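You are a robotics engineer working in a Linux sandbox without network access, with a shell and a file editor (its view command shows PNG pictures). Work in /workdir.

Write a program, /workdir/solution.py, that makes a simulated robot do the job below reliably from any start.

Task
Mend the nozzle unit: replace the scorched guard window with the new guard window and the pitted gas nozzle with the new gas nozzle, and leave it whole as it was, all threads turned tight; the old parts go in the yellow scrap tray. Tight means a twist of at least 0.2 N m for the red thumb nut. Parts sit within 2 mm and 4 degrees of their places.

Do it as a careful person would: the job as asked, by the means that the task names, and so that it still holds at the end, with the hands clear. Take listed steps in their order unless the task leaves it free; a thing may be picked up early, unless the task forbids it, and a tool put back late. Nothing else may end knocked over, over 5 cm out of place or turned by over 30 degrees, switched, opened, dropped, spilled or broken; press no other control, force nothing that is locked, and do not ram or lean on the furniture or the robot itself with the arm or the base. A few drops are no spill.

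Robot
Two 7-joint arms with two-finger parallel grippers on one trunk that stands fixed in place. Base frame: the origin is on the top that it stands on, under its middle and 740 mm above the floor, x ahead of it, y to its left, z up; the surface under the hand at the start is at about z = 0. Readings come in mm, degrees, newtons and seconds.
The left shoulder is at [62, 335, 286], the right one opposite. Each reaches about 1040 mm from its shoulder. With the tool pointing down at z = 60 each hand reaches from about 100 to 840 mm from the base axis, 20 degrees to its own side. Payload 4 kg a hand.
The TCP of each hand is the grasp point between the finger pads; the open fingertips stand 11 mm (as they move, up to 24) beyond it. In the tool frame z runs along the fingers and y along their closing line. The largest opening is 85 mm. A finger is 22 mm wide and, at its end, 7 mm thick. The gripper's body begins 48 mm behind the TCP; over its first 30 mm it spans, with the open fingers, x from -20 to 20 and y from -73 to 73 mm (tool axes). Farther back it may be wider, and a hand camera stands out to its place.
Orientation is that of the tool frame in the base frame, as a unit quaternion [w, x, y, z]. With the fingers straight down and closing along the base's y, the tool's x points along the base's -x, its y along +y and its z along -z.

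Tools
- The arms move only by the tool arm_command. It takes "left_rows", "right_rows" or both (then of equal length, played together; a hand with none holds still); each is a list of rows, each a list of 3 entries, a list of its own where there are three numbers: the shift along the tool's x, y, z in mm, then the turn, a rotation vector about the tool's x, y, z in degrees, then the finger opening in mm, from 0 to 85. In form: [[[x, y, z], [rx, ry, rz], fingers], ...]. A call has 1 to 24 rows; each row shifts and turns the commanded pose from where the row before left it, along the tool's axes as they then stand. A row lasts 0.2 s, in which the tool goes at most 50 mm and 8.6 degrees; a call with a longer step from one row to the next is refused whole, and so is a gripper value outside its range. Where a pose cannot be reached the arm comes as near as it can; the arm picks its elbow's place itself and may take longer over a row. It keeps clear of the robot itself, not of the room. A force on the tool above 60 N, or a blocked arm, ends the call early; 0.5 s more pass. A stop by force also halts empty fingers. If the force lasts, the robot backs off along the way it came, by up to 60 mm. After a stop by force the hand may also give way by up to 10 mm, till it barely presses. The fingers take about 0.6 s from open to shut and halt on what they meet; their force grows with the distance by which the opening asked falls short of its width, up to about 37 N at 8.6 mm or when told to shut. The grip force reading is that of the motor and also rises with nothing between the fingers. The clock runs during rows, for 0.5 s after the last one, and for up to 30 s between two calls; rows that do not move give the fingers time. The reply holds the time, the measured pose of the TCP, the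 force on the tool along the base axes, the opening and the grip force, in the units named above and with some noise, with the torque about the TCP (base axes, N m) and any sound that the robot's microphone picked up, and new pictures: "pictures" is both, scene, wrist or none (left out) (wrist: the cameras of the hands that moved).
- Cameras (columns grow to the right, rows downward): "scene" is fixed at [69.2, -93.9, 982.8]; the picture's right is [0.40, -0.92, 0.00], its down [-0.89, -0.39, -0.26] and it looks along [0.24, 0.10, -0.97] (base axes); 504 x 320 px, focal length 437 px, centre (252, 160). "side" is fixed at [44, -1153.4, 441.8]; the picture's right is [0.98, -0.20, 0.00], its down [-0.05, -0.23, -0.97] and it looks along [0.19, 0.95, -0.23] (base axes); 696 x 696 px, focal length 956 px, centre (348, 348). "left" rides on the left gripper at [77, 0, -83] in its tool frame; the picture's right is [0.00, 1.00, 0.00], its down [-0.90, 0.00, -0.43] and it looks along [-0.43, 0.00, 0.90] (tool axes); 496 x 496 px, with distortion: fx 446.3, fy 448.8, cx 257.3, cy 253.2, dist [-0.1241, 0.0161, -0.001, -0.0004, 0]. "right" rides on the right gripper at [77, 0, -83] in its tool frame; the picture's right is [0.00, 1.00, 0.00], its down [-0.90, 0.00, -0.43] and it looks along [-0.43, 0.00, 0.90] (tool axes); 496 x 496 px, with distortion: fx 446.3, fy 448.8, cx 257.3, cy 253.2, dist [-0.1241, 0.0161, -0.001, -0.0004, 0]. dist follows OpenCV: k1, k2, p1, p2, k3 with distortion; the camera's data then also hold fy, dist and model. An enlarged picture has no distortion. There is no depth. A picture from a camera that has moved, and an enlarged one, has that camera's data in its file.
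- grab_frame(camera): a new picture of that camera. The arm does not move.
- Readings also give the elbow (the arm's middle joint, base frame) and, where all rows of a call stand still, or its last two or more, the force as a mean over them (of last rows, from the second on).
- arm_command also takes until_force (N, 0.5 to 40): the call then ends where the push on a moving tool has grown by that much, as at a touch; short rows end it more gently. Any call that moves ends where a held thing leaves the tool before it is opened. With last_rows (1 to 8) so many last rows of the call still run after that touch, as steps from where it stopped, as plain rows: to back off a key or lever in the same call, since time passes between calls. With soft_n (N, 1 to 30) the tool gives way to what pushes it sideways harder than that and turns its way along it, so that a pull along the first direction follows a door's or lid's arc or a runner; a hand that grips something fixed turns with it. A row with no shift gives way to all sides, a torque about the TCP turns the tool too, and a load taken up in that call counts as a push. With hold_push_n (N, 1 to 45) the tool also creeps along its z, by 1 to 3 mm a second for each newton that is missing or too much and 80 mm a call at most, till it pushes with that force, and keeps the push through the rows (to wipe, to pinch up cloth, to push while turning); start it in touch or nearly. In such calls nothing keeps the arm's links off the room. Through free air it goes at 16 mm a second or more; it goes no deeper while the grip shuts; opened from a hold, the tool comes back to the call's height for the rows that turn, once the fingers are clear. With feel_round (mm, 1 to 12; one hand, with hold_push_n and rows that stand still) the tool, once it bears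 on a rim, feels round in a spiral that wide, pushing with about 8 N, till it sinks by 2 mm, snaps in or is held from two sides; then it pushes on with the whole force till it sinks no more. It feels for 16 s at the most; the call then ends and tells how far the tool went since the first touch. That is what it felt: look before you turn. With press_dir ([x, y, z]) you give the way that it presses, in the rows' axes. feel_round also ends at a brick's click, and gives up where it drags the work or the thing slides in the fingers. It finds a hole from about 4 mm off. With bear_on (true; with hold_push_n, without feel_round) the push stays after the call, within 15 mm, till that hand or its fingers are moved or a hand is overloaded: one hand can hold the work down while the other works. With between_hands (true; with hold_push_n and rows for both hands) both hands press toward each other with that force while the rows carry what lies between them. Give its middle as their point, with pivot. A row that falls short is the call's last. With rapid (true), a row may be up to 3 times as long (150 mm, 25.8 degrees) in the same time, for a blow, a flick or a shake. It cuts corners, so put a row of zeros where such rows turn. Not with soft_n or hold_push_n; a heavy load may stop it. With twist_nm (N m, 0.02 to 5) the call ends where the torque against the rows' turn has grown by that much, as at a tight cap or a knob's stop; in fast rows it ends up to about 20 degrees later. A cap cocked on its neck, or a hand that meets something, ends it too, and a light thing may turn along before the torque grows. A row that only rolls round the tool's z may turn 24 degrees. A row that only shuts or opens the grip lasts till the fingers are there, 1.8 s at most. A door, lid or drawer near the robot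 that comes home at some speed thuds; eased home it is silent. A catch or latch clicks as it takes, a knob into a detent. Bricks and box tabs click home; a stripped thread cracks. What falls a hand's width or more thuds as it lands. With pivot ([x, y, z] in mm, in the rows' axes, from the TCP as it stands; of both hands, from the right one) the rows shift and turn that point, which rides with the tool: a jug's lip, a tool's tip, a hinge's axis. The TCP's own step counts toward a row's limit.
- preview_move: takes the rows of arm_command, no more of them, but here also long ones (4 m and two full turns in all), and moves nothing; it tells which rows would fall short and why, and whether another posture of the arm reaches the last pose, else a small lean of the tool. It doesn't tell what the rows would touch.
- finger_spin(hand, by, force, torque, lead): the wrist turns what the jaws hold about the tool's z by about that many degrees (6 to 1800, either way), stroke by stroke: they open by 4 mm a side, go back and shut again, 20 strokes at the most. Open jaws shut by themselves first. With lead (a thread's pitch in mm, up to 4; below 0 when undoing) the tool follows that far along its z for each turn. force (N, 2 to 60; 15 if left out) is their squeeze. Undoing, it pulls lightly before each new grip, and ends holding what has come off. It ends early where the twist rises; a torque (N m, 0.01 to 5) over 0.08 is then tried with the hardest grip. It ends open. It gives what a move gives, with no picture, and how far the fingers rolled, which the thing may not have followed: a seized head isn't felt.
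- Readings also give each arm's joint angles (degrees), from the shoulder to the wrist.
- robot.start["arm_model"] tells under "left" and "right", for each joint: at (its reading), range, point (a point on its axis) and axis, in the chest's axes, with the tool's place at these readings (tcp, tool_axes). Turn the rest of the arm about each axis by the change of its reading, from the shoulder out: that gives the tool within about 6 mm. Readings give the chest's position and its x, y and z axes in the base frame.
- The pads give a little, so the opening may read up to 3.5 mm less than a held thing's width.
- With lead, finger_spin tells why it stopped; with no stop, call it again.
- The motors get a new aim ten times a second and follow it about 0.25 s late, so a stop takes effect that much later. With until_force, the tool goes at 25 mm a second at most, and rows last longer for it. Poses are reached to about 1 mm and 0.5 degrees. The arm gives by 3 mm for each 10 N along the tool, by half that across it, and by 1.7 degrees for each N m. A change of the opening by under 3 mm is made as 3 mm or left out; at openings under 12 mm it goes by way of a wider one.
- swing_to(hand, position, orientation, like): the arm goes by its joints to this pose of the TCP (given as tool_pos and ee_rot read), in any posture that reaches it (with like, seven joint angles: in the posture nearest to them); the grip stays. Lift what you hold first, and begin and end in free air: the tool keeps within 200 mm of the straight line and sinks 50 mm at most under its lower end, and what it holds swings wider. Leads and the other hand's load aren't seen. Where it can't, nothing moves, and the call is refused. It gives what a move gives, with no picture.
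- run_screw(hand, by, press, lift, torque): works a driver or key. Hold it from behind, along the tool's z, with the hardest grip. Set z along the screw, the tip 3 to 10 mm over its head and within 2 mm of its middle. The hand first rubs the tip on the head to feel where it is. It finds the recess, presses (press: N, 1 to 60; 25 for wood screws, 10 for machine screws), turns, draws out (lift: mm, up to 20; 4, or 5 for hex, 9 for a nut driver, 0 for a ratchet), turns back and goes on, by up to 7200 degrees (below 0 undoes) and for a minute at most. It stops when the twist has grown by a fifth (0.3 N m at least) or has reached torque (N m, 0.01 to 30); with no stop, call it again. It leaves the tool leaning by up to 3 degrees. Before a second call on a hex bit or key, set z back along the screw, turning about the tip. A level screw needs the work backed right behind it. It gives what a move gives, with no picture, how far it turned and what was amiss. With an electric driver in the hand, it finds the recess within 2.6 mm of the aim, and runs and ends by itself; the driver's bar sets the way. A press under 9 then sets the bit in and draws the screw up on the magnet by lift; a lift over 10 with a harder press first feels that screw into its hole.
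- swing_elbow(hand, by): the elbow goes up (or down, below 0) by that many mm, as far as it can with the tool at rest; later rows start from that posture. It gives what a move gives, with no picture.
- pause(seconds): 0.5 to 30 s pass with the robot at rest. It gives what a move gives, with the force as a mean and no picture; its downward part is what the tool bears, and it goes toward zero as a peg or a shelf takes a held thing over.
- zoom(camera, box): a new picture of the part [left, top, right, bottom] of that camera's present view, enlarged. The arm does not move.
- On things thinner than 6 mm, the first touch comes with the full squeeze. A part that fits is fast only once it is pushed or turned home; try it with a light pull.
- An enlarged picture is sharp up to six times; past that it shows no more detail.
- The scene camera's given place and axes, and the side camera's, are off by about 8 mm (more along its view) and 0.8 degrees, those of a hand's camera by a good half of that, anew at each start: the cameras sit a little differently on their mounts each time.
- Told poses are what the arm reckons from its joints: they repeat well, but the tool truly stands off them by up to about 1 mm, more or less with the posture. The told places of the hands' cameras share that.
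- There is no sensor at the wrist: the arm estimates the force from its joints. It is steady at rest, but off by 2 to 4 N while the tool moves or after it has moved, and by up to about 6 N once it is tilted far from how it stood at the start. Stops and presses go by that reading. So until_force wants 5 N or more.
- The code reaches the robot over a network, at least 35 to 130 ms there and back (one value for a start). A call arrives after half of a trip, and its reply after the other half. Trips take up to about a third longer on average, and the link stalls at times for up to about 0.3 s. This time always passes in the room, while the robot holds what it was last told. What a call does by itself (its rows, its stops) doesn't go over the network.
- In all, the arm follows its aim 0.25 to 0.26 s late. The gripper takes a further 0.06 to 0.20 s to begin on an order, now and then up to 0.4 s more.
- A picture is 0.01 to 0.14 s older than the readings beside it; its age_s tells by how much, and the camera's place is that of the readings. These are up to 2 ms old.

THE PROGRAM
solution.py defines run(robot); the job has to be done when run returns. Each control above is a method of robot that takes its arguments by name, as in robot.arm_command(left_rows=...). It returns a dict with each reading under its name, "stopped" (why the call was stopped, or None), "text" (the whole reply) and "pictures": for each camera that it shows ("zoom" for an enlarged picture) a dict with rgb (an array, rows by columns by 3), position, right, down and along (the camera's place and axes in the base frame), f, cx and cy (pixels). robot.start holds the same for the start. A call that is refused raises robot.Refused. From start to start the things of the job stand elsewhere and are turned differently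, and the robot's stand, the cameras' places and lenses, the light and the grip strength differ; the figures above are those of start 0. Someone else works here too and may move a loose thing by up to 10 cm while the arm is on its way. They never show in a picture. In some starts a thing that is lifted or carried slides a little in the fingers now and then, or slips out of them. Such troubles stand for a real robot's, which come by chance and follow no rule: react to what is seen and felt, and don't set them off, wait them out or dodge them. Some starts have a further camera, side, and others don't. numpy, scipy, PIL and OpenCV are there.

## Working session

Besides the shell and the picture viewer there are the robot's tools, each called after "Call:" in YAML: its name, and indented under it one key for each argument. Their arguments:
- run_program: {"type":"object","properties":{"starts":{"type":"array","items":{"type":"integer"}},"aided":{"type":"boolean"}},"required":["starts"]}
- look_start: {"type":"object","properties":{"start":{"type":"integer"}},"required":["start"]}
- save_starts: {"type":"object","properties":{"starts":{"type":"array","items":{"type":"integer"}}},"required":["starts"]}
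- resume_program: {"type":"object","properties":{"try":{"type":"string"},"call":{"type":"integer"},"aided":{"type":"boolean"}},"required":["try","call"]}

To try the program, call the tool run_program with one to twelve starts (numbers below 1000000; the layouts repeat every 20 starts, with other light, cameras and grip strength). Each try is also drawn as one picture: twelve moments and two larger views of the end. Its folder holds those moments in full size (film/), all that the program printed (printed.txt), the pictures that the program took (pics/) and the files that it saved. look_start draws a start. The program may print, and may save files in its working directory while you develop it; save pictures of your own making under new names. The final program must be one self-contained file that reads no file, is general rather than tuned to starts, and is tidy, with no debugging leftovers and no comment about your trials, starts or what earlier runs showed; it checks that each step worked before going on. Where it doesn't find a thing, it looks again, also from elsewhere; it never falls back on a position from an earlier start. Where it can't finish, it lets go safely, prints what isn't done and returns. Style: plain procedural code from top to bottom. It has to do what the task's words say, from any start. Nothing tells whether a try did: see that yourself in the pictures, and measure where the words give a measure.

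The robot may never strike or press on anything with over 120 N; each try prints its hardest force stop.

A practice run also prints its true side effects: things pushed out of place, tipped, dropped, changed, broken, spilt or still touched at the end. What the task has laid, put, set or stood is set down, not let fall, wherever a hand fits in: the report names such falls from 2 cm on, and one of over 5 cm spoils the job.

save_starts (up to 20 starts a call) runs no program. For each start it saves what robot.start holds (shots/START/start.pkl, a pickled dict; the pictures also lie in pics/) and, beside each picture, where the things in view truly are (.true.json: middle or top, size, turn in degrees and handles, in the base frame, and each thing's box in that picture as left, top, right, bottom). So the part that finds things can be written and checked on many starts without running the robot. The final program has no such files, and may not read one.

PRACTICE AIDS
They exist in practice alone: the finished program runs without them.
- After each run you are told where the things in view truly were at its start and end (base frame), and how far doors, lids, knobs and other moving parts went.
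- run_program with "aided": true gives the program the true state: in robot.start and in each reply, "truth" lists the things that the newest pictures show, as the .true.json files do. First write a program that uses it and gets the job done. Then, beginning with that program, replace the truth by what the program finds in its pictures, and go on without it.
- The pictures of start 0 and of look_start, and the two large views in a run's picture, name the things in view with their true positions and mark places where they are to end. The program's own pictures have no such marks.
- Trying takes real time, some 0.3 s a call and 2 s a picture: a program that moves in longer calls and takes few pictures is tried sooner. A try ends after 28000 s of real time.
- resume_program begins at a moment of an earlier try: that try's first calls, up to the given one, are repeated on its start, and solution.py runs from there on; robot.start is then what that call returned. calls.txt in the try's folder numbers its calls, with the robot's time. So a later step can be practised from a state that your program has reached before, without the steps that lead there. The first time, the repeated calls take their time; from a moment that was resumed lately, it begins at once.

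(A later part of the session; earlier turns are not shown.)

```bash
cd /workdir; cat dev/p/d_world*
```

```text
# ---------------------------------------------------------------- what is known

COLOUR_OF = {"old window": "brown", "new window": "brass glass", "old nozzle": "burnt", "new nozzle": "copper",
             "block": "blue", "retainer": "white", "first nut": "red", "second nut": "red",
             "tray": "yellow", "leaflet": "white"}
SEATS = {"stand": pose(), "old window": pose(z=62), "new window": pose(z=62), "block": pose(z=66),
         "old nozzle": pose(z=86), "new nozzle": pose(z=86), "retainer": pose(z=92),
         "first nut": pose(*STUDS[0], 98), "second nut": pose(*STUDS[1], 98)}
PLATE_TOPS = {"stand": 66, "block": 92, "retainer": 98}
ROUND, PLATES = ("nut", "window", "nozzle"), ("block", "retainer")
TRAY_FLOOR, TRAY_HALF = 4.0, (66, 56)

now = {}        # the robot, its last reply, the working hand, what that holds and how
arms = {}       # for each hand: shoulder, opening asked, camera mount, where it sees the unit
places = {}     # poses of the things that stand free
seated = []     # the parts that make up the unit at present


def kind(name):
    return name.split()[-1]


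def where(name):
    if name in seated:
        return arms[now["hand"]]["unit"] @ SEATS[name]
    if name == now["held"]:
        return tool_pose() @ now["in hand"]
    return places[name]


def bodies(names):
    return [(SHAPES[kind(name)], where(name)) for name in names]


def all_but(*names):
    return bodies(name for name in seated + list(places) + [now["held"]] if name and name not in names)


def is_over(T, face, half):
    return bool(np.all(np.abs((inv(face) @ T)[:2, 3]) < half))


def in_tray(name):
    return name in places and name in SEATS and is_over(places[name], places["tray"], TRAY_HALF)


def on_unit(name, T):
    return name in SEATS and T[2, 3] > 50 and is_over(T, where("stand"), (80, 40))


def quarter_turns(T):
    """0 for a thing that stands upright, 1 for one on its side, 2 for one on its head."""
    return np.rint(1 - T[..., 2, 2]).astype(int)


def measure(shot, name, T, frame, spans, play):
    """The thing's pose near T and how well it fits the picture; (None, 0) if it isn't there."""
    shape, others = SHAPES[kind(name)], all_but(name) + shot["fingers"]
    move, fit = fit_edges(shot, [(shape, T)], others, frame, spans, play)
    points = apply(move @ T, filling(shape, 150))
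    points = points[in_sight(shot, points, others)]
    colour = pixels(colour_map(shot, COLOUR_OF[name]), project(shot, points)).sum() / max(len(points), 25)
    there = fit > 0.45 and colour > np.interp(fit, (0.6, 0.85), (0.4, 0.1))
    return (move @ T, fit + min(colour, 0.6)) if there else (None, 0)


def measure_resting(shot, name, T, span):
    """Measures a thing that rests within span of T. On the unit it may sit cocked; elsewhere a plate may lean."""
    turn = 5 if kind(name) not in ROUND else 12 if quarter_turns(T) == 1 else 0
    askew = kind(name) in PLATES and np.abs(T[2, :3]).max() < 0.997
    cocked = 7 if askew or on_unit(name, T) else 0
    frame = pose(*T[:3, 3], yaw=yaw_of(T))
    best, merit = measure(shot, name, T, frame, (span, span, cocked, turn, cocked, 0),
                          (20, 20, cocked, 2 * turn, cocked, cocked))
    if kind(name) in PLATES and not cocked and T[2, 2] > 0.997 and merit < 1.3 and distance(shot["T"], T) > 200:
        to_beat = merit + 0.1
        for lean in LEANS:
            guess = pose(*(shot["T"] - T)[:2, 3] * lean[2, 3] / shot["T"][2, 3]) @ T @ lean
            leaning, fit = measure(shot, name, guess, guess, (7, 7, 0, 7, 0, 0), (20, 20, 3, 10, 8, 8))
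            if fit > to_beat:
                best, merit, to_beat = leaning, fit, fit
    return best, merit


def faces(name):
    """The level faces a thing may rest on: what they belong to, their colour, their pose, half their size."""
    yield [], "table" if name in SEATS else None, pose(), (np.inf, np.inf)
    if name in SEATS:
        plates = [plate for plate in PLATE_TOPS if plate in seated]
        yield ["tray"], "yellow", places["tray"] @ pose(z=TRAY_FLOOR), TRAY_HALF
        yield plates, None, where("stand") @ pose(z=6), (65, 48)
        for height in (PLATE_TOPS[plates[-1]], STUD_TOP - 3):
            yield plates, None, where("stand") @ pose(z=height), (75, 35)


def spot(shot, name, centre, radius, ways=None, beat=0.0):
    """Searches a picture for a thing and notes its place, if one fits better than beat.

    ways is how many of the ways in which it may rest are tried, the likeliest first."""
    best, best_merit = None, 0.0
    for rest, (bearers, ground, face, half) in list(product(RESTS[kind(name)], faces(name)))[:ways]:
        if name == "leaflet":
            yaws = yaw_of(where("stand")) + np.r_[-32:33:4, 148:213:4]
        elif kind(name) in ROUND and quarter_turns(rest) != 1:
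            yaws = [yaw_of(places.get(name, face))]
        else:
            yaws = np.arange(-90.0, 90.0, 7.5) + yaw_of(places.get(name, face))
        looks = SHAPES[kind(name)], COLOUR_OF[name], ground
        if name == "new window" and not quarter_turns(rest):
            looks = SHAPES["pane"], "glass", None
        area = (face[:2, 3], 85) if bearers else (centre, radius)
        hits = colour_hits(shot, *looks, pose(z=face[2, 3]) @ rest, yaws, *area,
                           all_but(name, *bearers) + shot["fingers"])
        if name == "leaflet":
            hits = [(T, score) for T, score in hits if (inv(T) @ where("stand"))[2, 3] > 0]
        for T, score in [hit for hit in hits if is_over(hit[0], face, half)][:3 if bearers else 6]:
            T, merit = measure_resting(shot, name, T, dict(leaflet=24, tray=8).get(name, 5))
            if merit > max(beat, 1.3 * ("stand" in bearers)) and merit + score > best_merit:
                best, best_merit = T, merit + score
    if best is not None:
        places[name] = best
    return best is not None


def back_in_seat(shot, name):
    """Whether the picture shows the part sitting properly in the unit; it is then noted as seated."""
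    if name not in SEATS or distance(places[name], where("stand") @ pose(z=90)) > 130:
        return False
    seat = where("stand") @ SEATS[name]
    T, _ = measure(shot, name, seat, seat, (1, 1, 3, 0, 0, 0), (0.6, 0.6, 5, 0.3, 3, 3))
    if T is None or distance(T, seat) > 1.6 or angle_between(T[:3, 2], seat[:3, 2]) > 3:
        return False
    del places[name]
    seated.append(name)
    return True


def whole_unit(T):
    names = ("stand", "block", "old nozzle", "retainer", "first nut", "second nut")
    return [(SHAPES[kind(name)], T @ SEATS[name]) for name in names]


def spot_unit(shot, centre, radius):
    """The pose in which a picture shows the whole unit, told by its pair of red nuts, or None."""
    hits = colour_hits(shot, SHAPES["nut"], "red", None, pose(z=98), [0.0], centre, radius, shot["fingers"])
    nuts = [T for T, score in hits if score > 0.5]
    best, best_fit = None, 0.45
    for A, B in combinations(nuts, 2):
        if abs(distance(A, B) - 104) < 12:
            dx, dy = A[:2, 3] - B[:2, 3]
            T = pose(*(A + B)[:2, 3] / 2, yaw=np.degrees(np.arctan2(dy, dx)))
            move, fit = fit_edges(shot, whole_unit(T), shot["fingers"], T @ pose(z=98),
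                                  (8, 8, 14, 3, 0, 0), (10, 10, 15, 5, 1, 1))
            if fit > best_fit:
                best, best_fit = move @ T, fit
    return best


def remeasure_unit(shot):
    """Corrects the unit's place, as the working hand reckons it, if enough of it shows."""
    frame = where("stand")
    move, fit = fit_edges(shot, bodies(seated), all_but(*seated) + shot["fingers"], frame,
                          (1.5, 1.5, 0, 0, 0, 0), (0.8, 0.8, 0, 0.3, 0, 0))
    if fit > 0.5:
        arms[now["hand"]]["unit"] = move @ frame
```

```bash
cd /workdir; cat dev/p/e_motion*
```

```text
# ---------------------------------------------------------------- room and reach

CELL, MAP_ORIGIN, MAP_SIZE = 2.0, np.array([-200.0, -850.0]), (850, 600)
POST = [prism(0, 60, 50), box(-95, 88, -28, 28, 0, 115), box(-200, 15, -22, 22, 0, 900)]
ARM_BASE = [prism(0, 900, 56)]
UPPER_ARM, FOREARM, WRIST_TO_TCP = 420.0, 314.0, 310.0
PARKED_JOINTS = [-72, 13, 0, 75, 0, 92, 70]


def cells(points):
    return (points[..., :2] - MAP_ORIGIN) / CELL


def height_map(*without):
    """The height of all that stands on the table, the robot's own post and arm bases included."""
    heights = np.zeros(MAP_SIZE, np.float32)
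    fixed = [(POST, pose())] + [(ARM_BASE, pose(*arm["shoulder"][:2])) for arm in arms.values()]
    for shape, T in fixed + all_but(now["held"], *without):
        layer = np.zeros_like(heights)
        for part in sorted(shape, key=lambda part: part["z"][1]):
            rims = apply(T, np.vstack([outline(part, level, 6) for level in (0, 1)]))
            low, high = rims[:, 2].min(), rims[:, 2].max()
            if not part["hole"]:
                for level in np.arange(low, high, 12):
                    fill(layer, cells(rims[rims[:, 2] >= level]), min(high, level + 12))
            elif any(part["half"]):
                fill(layer, cells(rims), low)
        heights = np.maximum(heights, layer)
    return heights


def unmapped_heights(points):
    """How high things that aren't on the map may stand: low round the unit, tall behind the leaflet and far out."""
    tall = np.ones(points.shape[:-1], bool)
    if "leaflet" in places:
        easel = pose(*places["leaflet"][:2, 3], yaw=yaw_of(places["leaflet"]))
        tall = apply(inv(easel), points)[..., 1] > 50
        tall |= np.linalg.norm(points[..., :2] - where("stand")[:2, 3], axis=-1) > 520
    return np.where(tall, 280.0, 50.0)


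def widened(heights, margin):
    size = 2 * int(round(margin / CELL)) + 1
    return cv2.dilate(heights, cv2.getStructuringElement(cv2.MORPH_ELLIPSE, (size, size)))


def hull_points(shape):
    rims = [outline(part, level, 9) for part in shape for level in (0, 1) if not part["hole"]]
    return np.vstack(rims + [filling(shape, 200)])


def posture(hand, tools):
    """For each tool pose, with the elbow up: the wrist's distance from the shoulder, its bend, its roll."""
    wrist = tools[:, :3, 3] - WRIST_TO_TCP * tools[:, :3, 2] - arms[hand]["shoulder"]
    reach = np.linalg.norm(wrist, axis=1)
    cosine = (reach ** 2 + FOREARM ** 2 - UPPER_ARM ** 2) / (2 * reach * FOREARM)
    slope = np.arcsin(wrist[:, 2] / reach) - np.arccos(np.clip(cosine, -1, 1))
    forearm = np.c_[unit_length(wrist[:, :2]) * np.cos(slope)[:, None], np.sin(slope)]
    hinge = np.cross(forearm, tools[:, :3, 2])
    roll = np.arctan2((hinge * tools[:, :3, 0]).sum(axis=1), -(hinge * tools[:, :3, 1]).sum(axis=1))
    return reach, angle_between(forearm, tools[:, :3, 2]), np.degrees(roll)


def pose_costs(hand, tools, points, maps):
    """How awkward each tool pose is: infinite where it is out of reach or the points would touch.

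    maps are height maps, widened by a narrow, a middling and a wide margin."""
    reach, bend, roll = posture(hand, tools)
    cost = (0.4 * np.maximum(np.abs(roll) - 100, 0) + 2 * np.maximum(28 - bend, 0)
            + 0.4 * np.maximum(reach - 600, 0) + 0.03 * np.abs(roll))
    free = (reach > 262) & (reach < 705) & (bend > 10) & (bend < 110) & (np.abs(roll) < 152) & (tools[:, 2, 2] < -0.5)
    placed = apply(tools[free], points)
    touching = [(placed[..., 2] < pixels(heights, cells(placed))).sum(axis=1) for heights in maps]
    cost[free] += np.where(touching[0] > 0, np.inf, 14 * np.sqrt(touching[1]) + 5 * np.sqrt(touching[2]))
    return np.where(free, cost, np.inf)


def margin_maps(*without):
    heights = height_map(*without)
    return [widened(heights, margin) for margin in (2, 8, 18)]


def room_map(free):
    """For each cell of a map, the distance to the nearest one that is not free."""
    return CELL * cv2.distanceTransform(free.astype(np.uint8), cv2.DIST_L2, 5)


# ---------------------------------------------------------------- moving

class Slipped(Exception):
    """The held part is no longer between the fingers."""


def reading(what):
    return now["reply"][now["hand"] + "_" + what]


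def tool_pose():
    w, x, y, z = reading("ee_rot")
    T = pose(*reading("tool_pos"))
    T[:3, :3] = Rotation.from_quat([x, y, z, w]).as_matrix()
    return T


def gripping(name):
    return reading("opening") > GRIPS[kind(name)][0] - 6 and "left the tool" not in (now["reply"].get("stopped") or "")


def rows_through(poses):
    rows, last = [], tool_pose()
    for T in poses:
        shift, turn = np.round([(inv(last) @ T)[:3, 3], turn_between(last, T)], 4).tolist()
        rows.append([shift, turn, arms[now["hand"]]["opening"]])
        last = T
    return rows


def play(poses, **options):
    """Moves the working hand through the poses, a row each. False if the call was stopped."""
    now["reply"] = now["robot"].arm_command(**{now["hand"] + "_rows": rows_through(poses[:24])}, **options)
    if now["held"] and not gripping(now["held"]):
        raise Slipped
    if now["reply"]["stopped"]:
        return False
    return len(poses) <= 24 or play(straight(tool_pose(), poses[24], 48) + poses[25:], **options)


def straight(start, goal, step):
    """Poses along a straight way, at most step mm and 8 degrees apart."""
    turn = turn_between(start, goal)
    count = int(np.ceil(max(distance(start, goal) / step, np.linalg.norm(turn) / 8, 0.01)))
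    poses = []
    for share in np.arange(1, count + 1) / count:
        poses.append(pose(*(start + share * (goal - start))[:3, 3]))
        poses[-1][:3, :3] = start[:3, :3] @ Rotation.from_rotvec(share * turn, degrees=True).as_matrix()
    return poses


def move(goal, step=30, **options):
    return play(straight(tool_pose(), goal, step), **options)


def rise(by, step=30, **options):
    return move(pose(z=by) @ tool_pose(), step, **options)


def set_fingers(opening):
    arms[now["hand"]]["opening"] = opening
    play([tool_pose()])


def wrist_roll():
    return reading("joint angles")[6] * (1 if now["hand"] == "right" else -1)


def way_to(goal):
    """Poses round the shoulder to the goal, each as high as the hand and its load need to pass."""
    arm, ends = arms[now["hand"]], np.array([tool_pose(), goal])
    x, y = (ends[:, :2, 3] - arm["shoulder"][:2]).T
    radius, azimuth = np.hypot(x, y), np.degrees(np.arctan2(y, x))
    angles = Rotation.from_matrix(ends[:, :3, :3]).as_euler("ZYX", degrees=True)
    angles[:, 2] %= 360
    turn = azimuth[1] - azimuth[0] + posture(now["hand"], ends)[2][1] - wrist_roll()
    angles[1, 0] = angles[0, 0] + turn + wrap(angles[1, 0] - angles[0, 0] - turn)
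    ends = np.c_[radius, azimuth, ends[:, 2, 3], angles]
    length = np.hypot(np.ptp(radius), np.radians(np.ptp(azimuth)) * radius.max())
    count = int(np.ceil(max(length / (28 if now["held"] else 42), np.linalg.norm(np.ptp(angles, axis=0)) / 7.8, 1)))
    way = np.array([pose(*arm["shoulder"][:2], yaw=a) @ pose(r, 0, z, yaw - a, pitch, roll)
                    for r, a, z, yaw, pitch, roll in np.linspace(*ends, count + 1)])
    points = hull_points(hand_shape(max(arm["opening"], reading("opening"))))
    if now["held"]:
        points = np.vstack([points, apply(now["in hand"], hull_points(SHAPES[kind(now["held"])]))])
    placed = apply(way, points)
    ground = np.maximum(pixels(widened(height_map(), 18), cells(placed)), unmapped_heights(placed))
    lifts = np.where(ground > 800, 0, ground + 14 - placed[..., 2]).max(axis=1)
    wrists = way[:, :3, 3] - WRIST_TO_TCP * way[:, :3, 2] - arm["shoulder"]
    lifts = np.maximum(lifts, np.sqrt(np.maximum(275 ** 2 - (wrists[:, :2] ** 2).sum(axis=1), 0)) - wrists[:, 2])
    heights = np.pad(way[:, 2, 3] + np.maximum(lifts, 0), 1, mode="edge")
    way[:, 2, 3] = np.maximum.reduce([heights[:-2], heights[1:-1], heights[2:]])
    way[:, :2, 3] -= unit_length(wrists[:, :2]) * np.maximum(posture(now["hand"], way)[0] - 705, 0)[:, None] * 1.1
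    return list(way) + [goal]


def in_reach(poses):
    preview = now["robot"].preview_move(**{now["hand"] + "_rows": rows_through(poses)})
    return "every row is in reach" in preview["text"]


def raise_elbow():
    now["reply"] = now["robot"].swing_elbow(hand=now["hand"], by=300)


def travel(goal, then=None):
    """Goes to the goal over all that is in the way, if it and the pose then are within reach."""
    way = way_to(goal)
    sample = way[:-2:1 + len(way) // 18] + way[-2:] + ([] if then is None else [then])
    if not in_reach(sample):
        raise_elbow()
        if not in_reach(sample):
            return False
    poses = [tool_pose()]
    for T in way:
        poses += straight(poses[-1], T, 32 if now["held"] else 48)
    if not play(poses[1:]):
        rise(30)
        return False
    return distance(tool_pose(), goal) < 6


def park():
    """Takes the working hand up and out to its own side, with the elbow up and the joints unwound."""
    x, y, _ = arms[now["hand"]]["shoulder"]
    goal = pose(x, y, yaw=72 * np.sign(y)) @ pose(420, 0, 380, -70 * np.sign(y), 0, 180)
    if distance(tool_pose(), goal) > 20 and not travel(goal):
        rise(max(380 - tool_pose()[2, 3], 10))
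    if np.abs(np.subtract(reading("joint angles"), PARKED_JOINTS)).max() > 20:
        turn = np.roll(Rotation.from_matrix(goal[:3, :3]).as_quat(), 1)
        try:
            now["reply"] = now["robot"].swing_to(hand=now["hand"], position=goal[:3, 3].tolist(),
                                                 orientation=turn.tolist(), like=PARKED_JOINTS)
        except now["robot"].Refused:
            raise_elbow()


def use(hand):
    if hand != now["hand"]:
        park()
        now["hand"] = hand


# ---------------------------------------------------------------- looking

def look():
    """A picture from the working hand's camera, taken at rest."""
    play([tool_pose()], pictures="wrist")
    arm, picture, tool = arms[now["hand"]], now["reply"]["pictures"][now["hand"]], tool_pose()
    told = arm.setdefault("told mount", inv(tool) @ camera_pose(picture))
    tool[:3, :3] = camera_pose(picture)[:3, :3] @ told[:3, :3].T
    shot = make_shot(picture, tool @ arm.get("mount", told))
    shot.update(tool=tool, fingers=[(hand_shape(max(reading("opening"), 0))[:6], tool)])
    return shot


def look_at_scene():
    park()
    picture = now["robot"].grab_frame(camera="scene")["pictures"]["scene"]
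    return make_shot(picture, now["scene shift"] @ camera_pose(picture))


def views_of(hand, point, height):
    """Tool poses from which the hand's camera sees the point from all sides, and their costs."""
    views = np.array([pose(*point[:2], height, yaw) @ pose(x=0.36 * (height - point[2]) - 35, roll=180)
                      for yaw in range(0, 360, 15)])
    return views, pose_costs(hand, views, hull_points(hand_shape(85)), margin_maps())


def look_over(point, height):
    """Takes a hand over the point and looks; None if neither gets there."""
    for hand in sorted(arms, key=lambda hand: hand != now["hand"])[:1 if now["held"] else 2]:
        views, costs = views_of(hand, point, height)
        if np.isfinite(costs.min()):
            use(hand)
            costs += 0.2 * np.abs(wrap(yaw_of(views) - yaw_of(tool_pose())))
            if travel(views[costs.argmin()]):
                return look()
    return None


def sweep(centre):
    """Hand camera pictures of the whole table, nearest to centre first, each with the point it shows."""
    points = [np.array([x, y, 0.0]) for x in (190, 400, 610) for y in (-420, -210, 0, 210, 420)]
    for point in sorted(points, key=lambda point: np.linalg.norm(point[:2] - centre)):
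        shot = look_over(point, 320)
        if shot is not None:
            yield shot, point


def seen_near(name, point):
    """Looks from close above whether the thing is near the point, and notes its place."""
    shot = look_over([*point, 0], 240)
    return shot is not None and (back_in_seat(shot, name) or spot(shot, name, point, 260))


def find(name):
    """Looks for a thing where it last was, then with the scene camera, then all over the table."""
    last = places.get(name, where("stand"))[:2, 3]
    if name in places and seen_near(name, last):
        return
    if spot(look_at_scene(), name, last, 520) and seen_near(name, places[name][:2, 3]):
        return
    if not any(spot(shot, name, point, 300) for shot, point in sweep(last)):
        raise RuntimeError(f"the {name} is nowhere to be seen")


def calibrate(hand, guess):
    """Looks at the unit from three sides to learn where the hand's camera and the unit really are."""
    use(hand)
    views, costs = views_of(hand, [*guess[:2, 3], 70], 225 if "leaflet" in places else 300)
    rolls = posture(hand, views)[2]
    sightings = []
    for roll in sorted((-115, 0, 115), key=lambda roll: roll * (1 if hand == "left" else -1)):
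        if travel(views[np.argmin(np.abs(rolls - roll) + 1e3 * np.isinf(costs))]):
            shot = look()
            T = spot_unit(shot, guess[:2, 3], 110)
            if T is not None:
                T = fit_edges(shot, whole_unit(T), shot["fingers"], T @ pose(z=98), [0] * 6, (9, 9, 9, 3, 2, 2))[0] @ T
                points = visible_edges(shot, whole_unit(T), shot["fingers"])[0]
                sightings.append((shot, apply(inv(T), points), project(shot, points)))
                guess = pose(*T[:2, 3], yaw=yaw_of(guess) + wrap(2 * (yaw_of(T) - yaw_of(guess))) / 2)
                if abs(wrap(yaw_of(T) - yaw_of(guess))) > 90:
                    sightings[-1][1][:, :2] *= -1

    def misses(x):
        errors = [project(dict(shot, T=shot["T"] @ pose(*x[:6])), apply(guess @ pose(*x[6:8], yaw=x[8]), points)) - uv
                  for shot, points, uv in sightings]
        return np.concatenate([e.ravel() / np.sqrt(len(e)) for e in errors] + [x[:6] / (30, 30, 30, 2, 2, 2)])

    if len(sightings) < 2:
        return False
    x = least_squares(misses, np.zeros(9)).x
    arms[hand].update(mount=arms[hand]["told mount"] @ pose(*x[:6]), unit=guess @ pose(*x[6:8], yaw=x[8]))
    return np.linalg.norm(misses(x)) < 4


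def survey():
    """Finds the unit and all the other things, and calibrates both hand cameras on the unit."""
    for hand in ("left", "right"):
        now["hand"] = hand
        park()
    scene = look_at_scene()
    seen = spot_unit(scene, (400, 0), 500)
    unit = seen
    if unit is None:
        sightings = (spot_unit(shot, point, 300) for shot, point in sweep((300, 0)))
        unit = next((T for T in sightings if T is not None), None)
    if unit is None:
        raise RuntimeError("the nozzle unit is nowhere to be seen")
    unit = pose(*unit[:2, 3], yaw=yaw_of(unit))
    for arm in arms.values():
        arm["unit"] = unit
    seated.extend(["stand", "old window", "block", "old nozzle", "retainer", "first nut", "second nut"])
    spot(scene, "leaflet", unit[:2, 3], 360)
    for hand in ("left", "right"):
        if not (calibrate(hand, unit) or calibrate(hand, arms[hand]["unit"])):
            raise RuntimeError(f"the {hand} hand's camera gives no clear view of the unit")
    if seen is not None:
        now["scene shift"] = pose(*(where("stand") - unit)[:2, 3])
        scene["T"] = now["scene shift"] @ scene["T"]
    middle = where("stand")[:2, 3]
    if not spot(scene, "leaflet", middle, 360):
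        any(spot(shot, "leaflet", point, 360) for shot, point in sweep(middle))
    for name in ("tray", "new window", "new nozzle"):
        if not spot(scene, name, middle, 520, ways=1):
            find(name)
    rows, columns = np.indices(MAP_SIZE)
    uv = project(scene, np.dstack([MAP_ORIGIN + CELL * np.dstack([columns, rows]), 0 * rows]))
    now["bare table"] = pixels(cv2.medianBlur(colour_map(scene, "table"), 3), uv) * in_picture(scene, uv)
```

```bash
cd /workdir; cat dev/p/f_job*
```

```text
# ---------------------------------------------------------------- planning grips

# The height of a part's foot at which it is free of the unit.
FREE_AT = {"nut": STUD_TOP, "window": 66, "nozzle": 92, "block": STUD_TOP, "retainer": 134}
# How the hand may lean against the axis of a part that stands upright, lies, or stands on its head.
LEANS_OF_GRIP = ((0, 15, -15, 30, -30), (-50, 50, 90, -90, 70, -70, 120, -120), (40, -40, 0, 20, -20))
DOWN = (0, 0, -1)


def grasp(name, lean):
    """The tool's pose in a part's frame, for a grip that leans about the closing line."""
    width, _, tips = GRIPS[kind(name)]
    sine, cosine = np.sin(np.radians(lean)), np.cos(np.radians(lean))
    aside, past = (9 * sine, 0) if abs(lean) <= 30 else (0, 5)
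    return (pose(z=tips + abs(11 * sine) - aside * sine + past * cosine, pitch=lean, roll=180)
            @ pose(x=aside, z=past - fingertip(width)))


def held_as(name, grip):
    """The part's pose in the tool's frame; a round part's x axis is taken along the closing line."""
    return inv(grip) @ pose(yaw=np.degrees(np.arctan2(grip[1, 1], grip[0, 1])) * (kind(name) in ROUND))


def hand_points(name):
    width, opening, _ = GRIPS[kind(name)]
    return np.vstack([hull_points(hand_shape(opening)), hull_points(hand_shape(width)[:2])])


def spins(name, step):
    return np.array([pose(yaw=yaw) for yaw in range(0, 360, step if kind(name) in ROUND else 180)])


def stroke_poses(hand, nut, grip):
    """The tool round a nut, at every 20 degrees of a stroke, from its anticlockwise end."""
    x, y = nut[:2, 3] - arms[hand]["shoulder"][:2]
    middle = np.degrees(np.arctan2(y, x)) - yaw_of(grip)
    return np.array([pose(*nut[:3, 3], yaw=middle + turn) for turn in range(140, -141, -20)]) @ grip


def aside_goals(name):
    """Poses on bare table with room round the part and nothing under its way to the unit, and their costs."""
    room = room_map(now["bare table"] * (height_map(name) == 0))
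    passage = room_map(height_map(name, *seated) == 0)
    x, y = where("stand")[:2, 3]
    spots = [(x + dx, y + dy) for dx in range(-300, 301, 25) for dy in range(-300, 301, 25)]
    goals = np.array([pose(*at, yaw=yaw) for at in spots if pixels(room, cells(np.array(at))) > 35
                      for yaw in ([0] if kind(name) in ROUND else range(0, 180, 30))]).reshape(-1, 4, 4)
    gaps = pixels(room, cells(apply(goals, outline(SHAPES[kind(name)][0], 0, 15)))).min(axis=1)
    costs = 2.5 * np.maximum(55 - gaps, 0) + 0.3 * np.linalg.norm(goals[:, :2, 3] - (x, y), axis=1)
    costs += 0.4 * np.maximum(160 - goals[:, 0, 3], 0)
    costs += 0.7 * np.maximum(80 - pixels(passage, cells(np.linspace(goals[:, :2, 3], (x, y), 12))).min(axis=0), 0)
    best = [k for k in np.argsort(costs) if gaps[k] > 15][:120:1 if kind(name) not in ROUND else 3]
    return goals[best], costs[best]


def goals_for(name, destination):
    """The poses in which the part may end, and their costs.

    One that has fallen over is stood up, by way of lying where it can be gripped again if need be."""
    if destination == "unit":
        turns = spins(name, 10) if kind(name) in ROUND else pose()[None]
        return where("stand") @ SEATS[name] @ turns, np.zeros(len(turns))
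    if destination == "tray":
        spots = [(x, y) for x in (-32, -16, 0, 16, 32) for y in (-18, 0, 18)]
        goals = places["tray"] @ np.array([pose(x, y, TRAY_FLOOR) for x, y in spots])
        costs = np.array([32.0 - abs(x) + abs(y) / 2 for x, y in spots])
    else:
        goals, costs = aside_goals(name)
    rests = RESTS[kind(name)][:(1, 3, 4)[quarter_turns(where(name))]]
    turns = np.array([turn @ rest for turn in spins(name, 20) for rest in rests])
    goals, costs = (goals[:, None] @ turns).reshape(-1, 4, 4), np.repeat(costs, len(turns))
    if destination == "aside" and len(rests) > 1:
        lying, maps = quarter_turns(goals) == 1, margin_maps(name)
        next_grips = [pose_costs(hand, goals[lying] @ turn @ grasp(name, -50), hand_points(name), maps)
                      for hand in arms for turn in spins(name, 90)]
        costs[lying] += np.min(next_grips, axis=0, initial=200)
        costs += 400 * quarter_turns(goals)
    return goals, costs


def placing_costs(hand, name, in_hand, goals, destination, maps):
    """The cost of bringing a part, held as in_hand, to each of the goals."""
    points = hand_points(name)
    if destination != "unit":
        points = np.vstack([points, apply(in_hand, hull_points(SHAPES[kind(name)]))])
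        return pose_costs(hand, pose(z=1) @ goals @ inv(in_hand), points, maps)
    if angle_between(in_hand[:3, 2], DOWN) > (4 if kind(name) == "nut" else 38):
        return np.full(len(goals), np.inf)
    if kind(name) == "nut":
        tools = stroke_poses(hand, goals[0], inv(in_hand))
        return np.full(len(goals), pose_costs(hand, tools, points, margin_maps(name, *seated)).mean())
    return pose_costs(hand, goals @ inv(in_hand), points, maps)


def plan_grips(name, destination):
    """Ways to grip the part from which it can be taken to the destination: (hand, grasp), best first."""
    T, maps, (goals, goal_costs) = where(name), margin_maps(name), goals_for(name, destination)
    top_end = pose(z=HEIGHTS[kind(name)] + 2, roll=180) if quarter_turns(T) == 2 else pose()
    plans = []
    for lean in LEANS_OF_GRIP[quarter_turns(T)]:
        for hand in arms:
            grasps = spins(name, 10) @ top_end @ grasp(name, lean)
            tools = T @ grasps
            costs = pose_costs(hand, tools, hand_points(name), maps) + 3 * angle_between(tools[:, :3, 2], DOWN)
            costs += 0.05 * np.abs(wrap(yaw_of(tools) - yaw_of(tool_pose()))) if hand == now["hand"] else 45
            costs[np.abs(tools[:, 2, 1]) > 0.36] = np.inf
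            onward = None
            for k in np.argsort(costs)[:18:3] if kind(name) in ROUND else (0, 1):
                if np.isfinite(costs[k]) and (onward is None or kind(name) not in ROUND):
                    placing = placing_costs(hand, name, held_as(name, grasps[k]), goals, destination, maps)
                    onward = np.min(goal_costs + placing, initial=np.inf)
                if np.isfinite(costs[k]) and np.isfinite(onward):
                    plans.append((costs[k] + onward, hand, grasps[k]))
        if plans and min(plan[0] for plan in plans) < 45 + goal_costs.min():
            break
    return [plan[1:] for plan in sorted(plans, key=lambda plan: plan[0])]


def plan_drag(name):
    """A hand, its pose with an edge of the shut fingertips over the part, and the shift to drag that by; or None."""
    T, maps, points = where(name), margin_maps(name), hull_points(hand_shape(0))
    behind_tips = points[points[:, 2] < fingertip(0) - 20]      # the tips themselves may reach under the unit
    body = apply(T, hull_points(SHAPES[kind(name)]))
    middle = (body.min(axis=0) + body.max(axis=0))[:2] / 2
    top = body[np.linalg.norm(body[:, :2] - middle, axis=1) < 25, 2].max()
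    room = np.minimum(room_map(now["bare table"] * (height_map(name) == 0)), 40)
    ways = np.array([pose(yaw=yaw)[:3, 0] for yaw in range(0, 360, 15)])
    merits = np.mean([pixels(room, cells(body + far * ways[:, None])) for far in (25, 50, 75)], axis=(0, 2))
    merits -= 20 * np.rint(abs(T[2, 1])) * ways @ T[:3, 2]      # a block on its side tips onto its underside
    edges = np.array([pose(0, 0, 0, yaw, lean, 180) @ pose(x=-11 * np.sign(lean), z=-fingertip(0))
                      for yaw in range(0, 360, 10) for lean in (12, -12, 25, -25, 38, -38, 50, -50)])
    for way in ways[np.argsort(-merits)[:8]]:
        tools, drag = pose(*middle + 6 * way[:2], top + 4) @ edges, pose(*70 * way)
        costs = {hand: pose_costs(hand, tools, behind_tips, maps) + pose_costs(hand, drag @ tools, points, maps)
                 + np.abs(angle_between(tools[:, :3, 2], DOWN) - 25) for hand in arms}
        hand = min(costs, key=lambda hand: costs[hand].min())
        if np.isfinite(costs[hand].min()):
            return hand, tools[costs[hand].argmin()], drag
    return None


# ---------------------------------------------------------------- picking up

def still_there(shot, name, span):
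    """Measures a thing anew; False if it is more than span from where it was taken to be."""
    before = where(name)
    if name in seated:
        remeasure_unit(shot)
        return True
    T, merit = measure_resting(shot, name, before, span if name == "tray" else min(span, 4))
    if T is not None:
        places[name] = T
    if merit < 1.25 and not spot(shot, name, before[:2, 3], 160, beat=merit + 0.05) and T is None:
        rise(50)
        find(name)
        return False
    return distance(before, places[name]) < span and np.linalg.norm(turn_between(before, places[name])) < 2.5 * span


def approach(name, hand, grip):
    """Brings the open fingers round the part, looking on the way. False if that did not work."""
    use(hand)
    set_fingers(GRIPS[kind(name)][1])
    top = apply(where(name), hull_points(SHAPES[kind(name)]))[:, 2].max()
    over = top + 8 - apply(where(name) @ grip, hand_points(name))[:, 2].min()
    if not travel(pose(z=max(over + 35, 65)) @ where(name) @ grip, then=where(name) @ grip):
        return False
    if abs(wrist_roll() - posture(hand, tool_pose()[None])[2][0]) > 100:    # the arm has wound itself up
        park()
        return False
    if not still_there(look(), name, 6):
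        return False
    if move(pose(z=over) @ where(name) @ grip, 15) and still_there(look(), name, 3):
        unhindered = move(where(name) @ grip, 5, until_force=9)
        if (unhindered or distance(tool_pose(), where(name) @ grip) < 1.5) and still_there(look(), name, 2.5):
            return True
    rise(over)
    return False


def take(name, grip):
    """Notes the part between the shut fingers as held; they have centred it and squared it up."""
    x, _, z = (inv(tool_pose()) @ where(name) - inv(grip))[:3, 3]
    places.pop(name, None)
    if name in seated:
        seated.remove(name)
    now.update({"held": name, "in hand": pose(x, 0, z) @ held_as(name, grip)})


def let_go(T):
    """Opens the fingers and notes the part as left at T."""
    name, now["held"] = now["held"], None
    places[name] = T
    set_fingers(GRIPS[kind(name)][1])


def draw_back(name):
    """Takes the open hand up from the part and looks where that has come to rest."""
    rise(HEIGHTS[kind(name)] + 50)
    shot = look()
    if back_in_seat(shot, name):
        remeasure_unit(shot)
    elif on_unit(name, places[name]):
        find(name)
    else:
        still_there(shot, name, 4)


def look_round(name):
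    """Looks for a part that has fallen or been dragged, and at all the loose things that it may have hit."""
    find(name)
    for other in [other for other in places if other not in (name, "leaflet")]:
        seen_near(other, places[other][:2, 3])


def after_slip(name):
    """Lets go of whatever the fingers have shut on instead, and looks for the part."""
    print(f"the {name} slipped out of the fingers")
    places[name], now["held"] = pose(*where(name)[:2, 3], yaw=yaw_of(where(name))), None
    play([tool_pose()] * 3)
    if reading("opening") > 11:
        rise(-tool_pose()[2, 3], 3, until_force=6)
    set_fingers(GRIPS[kind(name)][1])
    look_round(name)


def drag_clear(name):
    """Sets the shut fingertips on a part that can't be gripped where it lies, and drags it toward free room."""
    plan = None if in_tray(name) or on_unit(name, where(name)) else plan_drag(name)
    if plan is None:
        return False
    print(f"the {name} can't be gripped where it lies and is dragged clear")
    hand, tool, drag = plan
    use(hand)
    set_fingers(0)
    if travel(pose(z=30) @ drag @ tool, then=tool):
        if move(tool, 5, until_force=7):
            rise(-25, 3, until_force=7)
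        move(drag @ tool_pose(), 4, hold_push_n=10)
        rise(60)
    set_fingers(GRIPS[kind(name)][1])
    look_round(name)
    return True


def foot_height():
    return where(now["held"])[2, 3]


def measure_held(shot):
    """Updates how the part sits between the fingers. That it has slid down or swung must show clearly."""
    name, tool = now["held"], shot["tool"]
    width, _, tips = GRIPS[kind(name)]
    pads, T = pose(*(tool @ pose(z=fingertip(width) - 4))[:3, 3], yaw=yaw_of(tool)), tool @ now["in hand"]
    best, merit = measure(shot, name, T, pads, (3, 0, 0, 0, 0, 0), (1.5, 0.4, 0.5, 0.2, 1, 0.7))
    to_beat = merit + 0.1
    for slide, swing in product(range(3, min(int(HEIGHTS[kind(name)] - tips), 22), 6), (0, 8)):
        slid, merit = measure(shot, name, pose(z=-slide) @ T, pads, (1.5, 0, 3, 0, swing, 0),
                              (0.4 + swing / 10, 0.4, 10, 0.2, 1 + swing / 2, 0.7))
        if merit > to_beat + 0.005 * swing:
            best, to_beat = slid, merit + 0.03
    if best is not None:
        now["in hand"] = inv(tool) @ best
    return best is not None


def pick(name, destination, misses):
    """Grips and lifts the part. False if it is not in the hand afterwards."""
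    plans = plan_grips(name, destination) or plan_grips(name, "aside")
    if (not plans or misses % 5 == 4) and drag_clear(name):
        return False
    if not plans:
        if name in places:
            find(name)
        return False
    hand, grip = plans[misses // 2 % len(plans)]
    if not approach(name, hand, grip):
        return False
    set_fingers(0)
    if abs(reading("opening") - GRIPS[kind(name)][0] + 1) > 3.5:
        set_fingers(GRIPS[kind(name)][1])
        rise(HEIGHTS[kind(name)] + 10)
        return False
    origin, opening = where(name), reading("opening")
    take(name, grip)
    gripped = now["in hand"]
    rise(15, 10)
    measure_held(look())
    if distance(now["in hand"], gripped) > 5 or reading("opening") < opening - 2:
        print(f"the {name} slid in the fingers and is gripped anew")
        rise(origin[2, 3] - 8 - foot_height(), 2, until_force=6)
        let_go(origin)
        draw_back(name)
        return False
    if on_unit(name, origin) and foot_height() < FREE_AT[kind(name)] + 6:
        rise(FREE_AT[kind(name)] + 8 - foot_height(), 10)
    return True


# ---------------------------------------------------------------- putting down

def hover(name, destination):
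    """Carries the held part to above the best goal. Returns that goal, or None."""
    goals, costs = goals_for(name, destination)
    tools = goals @ inv(now["in hand"])
    costs = costs + placing_costs(now["hand"], name, now["in hand"], goals, destination, margin_maps())
    costs += 0.05 * np.abs(wrap(yaw_of(tools) - yaw_of(tool_pose())))
    if destination == "unit" and kind(name) == "nut":
        tools, costs = stroke_poses(now["hand"], goals[0], inv(now["in hand"]))[:1], costs[:1]
    lift = dict(unit=FREE_AT[kind(name)] + 12 - SEATS[name][2, 3], tray=96, aside=25)[destination]
    for k in np.argsort(costs)[:12:4]:
        if np.isfinite(costs[k]) and travel(pose(z=lift) @ tools[k], tools[k]):
            return tools[k] @ now["in hand"]
    return None


def lower_onto(goal):
    """Lowers the held part until it bears on something. True if that is at the goal."""
    tool = goal @ inv(now["in hand"])
    if move(pose(z=10) @ tool, 5, until_force=9):
        move(pose(z=-12) @ tool, 3, until_force=6)
    if foot_height() > goal[2, 3] + 4:
        measure_held(look())
    return foot_height() < goal[2, 3] + 4


def tray_stays(shot):
    """Whether the tray is where it was; if not, it and what is in it are located anew."""
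    contents = [name for name in places if in_tray(name)]
    if still_there(shot, "tray", 12):
        return True
    for name in contents:
        spot(shot, name, places["tray"][:2, 3], 160)
    return False


def set_down(name, destination):
    """Sets the held part down in the tray or aside on the table. True if it was let go there."""
    goal = hover(name, destination)
    if goal is None:
        return False
    shot = look()
    measure_held(shot)
    if destination == "tray" and not tray_stays(shot):
        return False
    if not lower_onto(goal):
        cv2.circle(now["bare table"], cells(goal[:3, 3]).astype(int).tolist(), 20, 0, cv2.FILLED)
        rise(40)
        return False
    let_go(goal)
    draw_back(name)
    return True


def line_up(name):
    """Carries the held part over its seat and lines it up there by sight. Returns the goal, or None."""
    goal = hover(name, "unit")
    if goal is None:
        return None
    goal = inv(where("stand")) @ goal
    shot = look()
    if not measure_held(shot):
        return None
    remeasure_unit(shot)
    goal = where("stand") @ goal
    move(pose(z=FREE_AT[kind(name)] + 4 - goal[2, 3]) @ goal @ inv(now["in hand"]), 4, until_force=9)
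    return goal


def insert(name):
    """Seats the held part in the unit, feeling for the way where it catches. True if it was let go there."""
    goal = line_up(name)
    if goal is None:
        return False
    for _ in range(3):
        rise(goal[2, 3] - 10 - foot_height(), 2.5, until_force=9)
        if foot_height() < goal[2, 3] + 1.5:
            break
        play([tool_pose()] * 2, hold_push_n=10, feel_round=3)
    if foot_height() > goal[2, 3] + 2:
        rise(FREE_AT[kind(name)] + 10 - foot_height(), 8)
        return False
    let_go(goal)
    draw_back(name)
    return True


# ---------------------------------------------------------------- the thumb nuts

PITCH, STROKE = 1.25, 280.0
LEAD = PITCH * STROKE / 360


def on_stud(name):
    T = inv(where("stand")) @ where(name)
    return kind(name) == "nut" and T[2, 2] > 0.95 and T[2, 3] > 90 and np.linalg.norm(T[:2, 3] - STUDS, axis=1).min() < 4


def roll(by, advance, **options):
    """Rolls the tool clockwise about its own axis and advances it along that."""
    shares = np.linspace(0, 1, int(np.ceil(abs(by) / 23.5)) + 1)[1:]
    return play([tool_pose() @ pose(z=share * advance, yaw=share * by) for share in shares], **options)


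def on_thread():
    """Whether the gripped nut holds against a light pull."""
    height = tool_pose()[2, 3]
    rise(3.5)
    fast = tool_pose()[2, 3] - height < 1.4
    rise(-3.5)
    return fast


def roll_back(by, height):
    """Opens the fingers and rolls them round the nut, to the given height."""
    set_fingers(36)
    roll(by, tool_pose()[2, 3] - height)
    if abs(tool_pose()[2, 3] - height) > 1.5:
        rise(height - tool_pose()[2, 3])


def unscrew(name):
    """Turns the nut off its stud and lifts it. False if it is not in the hand afterwards."""
    grip, maps = grasp(name, 0), margin_maps(name, *seated)
    costs = {hand: pose_costs(hand, stroke_poses(hand, where(name), grip), hand_points(name), maps).mean()
             + 30 * (hand != now["hand"]) for hand in arms}
    for hand in sorted(costs, key=costs.get):
        start = inv(where(name)) @ stroke_poses(hand, where(name), grip)[-1]
        if np.isfinite(costs[hand]) and approach(name, hand, start):
            break
    else:
        return False
    height, last_height = (where(name) @ grip)[2, 3], STUD_TOP - 0.5 + grip[2, 3]
    for strokes in range(1, 17):
        set_fingers(0)
        if not roll(-STROKE, -LEAD):
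            set_fingers(GRIPS["nut"][1])
            rise(50)
            park()
            return False
        if strokes >= 4 and not (gripping(name) and on_thread()):
            break
        roll_back(STROKE, min(height + strokes * LEAD, last_height))
    else:
        raise RuntimeError(f"the {name} does not come off")
    take(name, grip)
    now["in hand"] = held_as(name, grip)
    rise(14, 7)
    return True


def screw_on(name):
    """Starts the held nut on its stud and turns it down tight. True if it was let go there."""
    goal = line_up(name)
    if goal is None:
        return False
    rise(-10, 2, until_force=6)
    roll(STROKE, 0, hold_push_n=5)
    if not on_thread():
        rise(14, 7)
        return False
    height, left = (goal @ grasp(name, 0))[2, 3], foot_height() - goal[2, 3]
    let_go(goal)
    for _ in range(7):
        roll_back(-STROKE, height + max(left, 0))
        set_fingers(0)
        roll(STROKE, np.clip(left, 0, LEAD))
        left -= LEAD
    roll_back(-STROKE / 2, height + 1)
    tight = tighten(height + 1)
    draw_back(name)
    return tight


def tighten(height):
    """Spins the nut on until the wrist feels well over the twist that the task asks for."""
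    for _ in range(5):
        now["reply"] = now["robot"].finger_spin(hand=now["hand"], by=300, force=30, torque=0.3, lead=PITCH)
        if "twist" in (now["reply"]["stopped"] or ""):
            return True
        rise(height - tool_pose()[2, 3])
    return False


# ---------------------------------------------------------------- the job

STEPS = [("first nut", "aside"), ("second nut", "aside"), ("retainer", "aside"), ("old nozzle", "tray"),
         ("block", "aside"), ("old window", "tray"), ("new window", "unit"), ("block", "unit"),
         ("new nozzle", "unit"), ("retainer", "unit"), ("first nut", "unit"), ("second nut", "unit")]


def arrived(name, destination):
    if destination == "aside":
        return name in places and places[name][2, 2] > 0.99 and not on_unit(name, places[name])
    return name in seated if destination == "unit" else in_tray(name)


def put(name, destination):
    if destination != "unit":
        return set_down(name, destination)
    return screw_on(name) if kind(name) == "nut" else insert(name)


def bring(name, destination):
    """Takes the part to the unit, the tray or aside, until it has been set there and is seen to stay.

    A part that can't be put there as it is held is set aside and gripped anew."""
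    misses = 0
    for _ in range(24):
        try:
            if unscrew(name) if on_stud(name) else pick(name, destination, misses):
                misses = 0
                for place in [destination] * 2 + ["aside"] * 3:
                    if now["held"] and put(name, place) and arrived(name, destination):
                        return
            else:
                misses += 1
        except Slipped:
            after_slip(name)
        if now["held"] or misses > 11:
            break
    if not arrived(name, destination):
        raise RuntimeError(f"the {name} could not be put where it belongs")


def run(robot):
    now.update({"robot": robot, "reply": robot.start, "hand": "right", "held": None, "scene shift": pose()})
    for hand in ("left", "right"):
        base = np.add(robot.start["arm_model"][hand]["point"][0], robot.start["chest position"])
        arms[hand] = dict(shoulder=np.r_[base[:2], robot.start["chest position"][2]], opening=85)
    to_do = list(STEPS)
    try:
        survey()
        while to_do:
            bring(*to_do[0])
            print("done: %s to %s" % to_do.pop(0))
        find("tray")
        for name in ("old nozzle", "old window"):
            find(name)
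            if not in_tray(name):
                to_do = [(name, "tray")]
                bring(*to_do[0])
    except (RuntimeError, robot.Refused) as trouble:
        print(f"stopped: {trouble}")
        print("not done: " + (", ".join("%s to %s" % step for step in to_do) or "the last look into the tray"))
        if now["held"]:
            with suppress(Slipped):
                hover(now["held"], "aside")
                rise(-foot_height() - 15, 4, until_force=7)
            let_go(where(now["held"]))
        rise(70)
    park()
```

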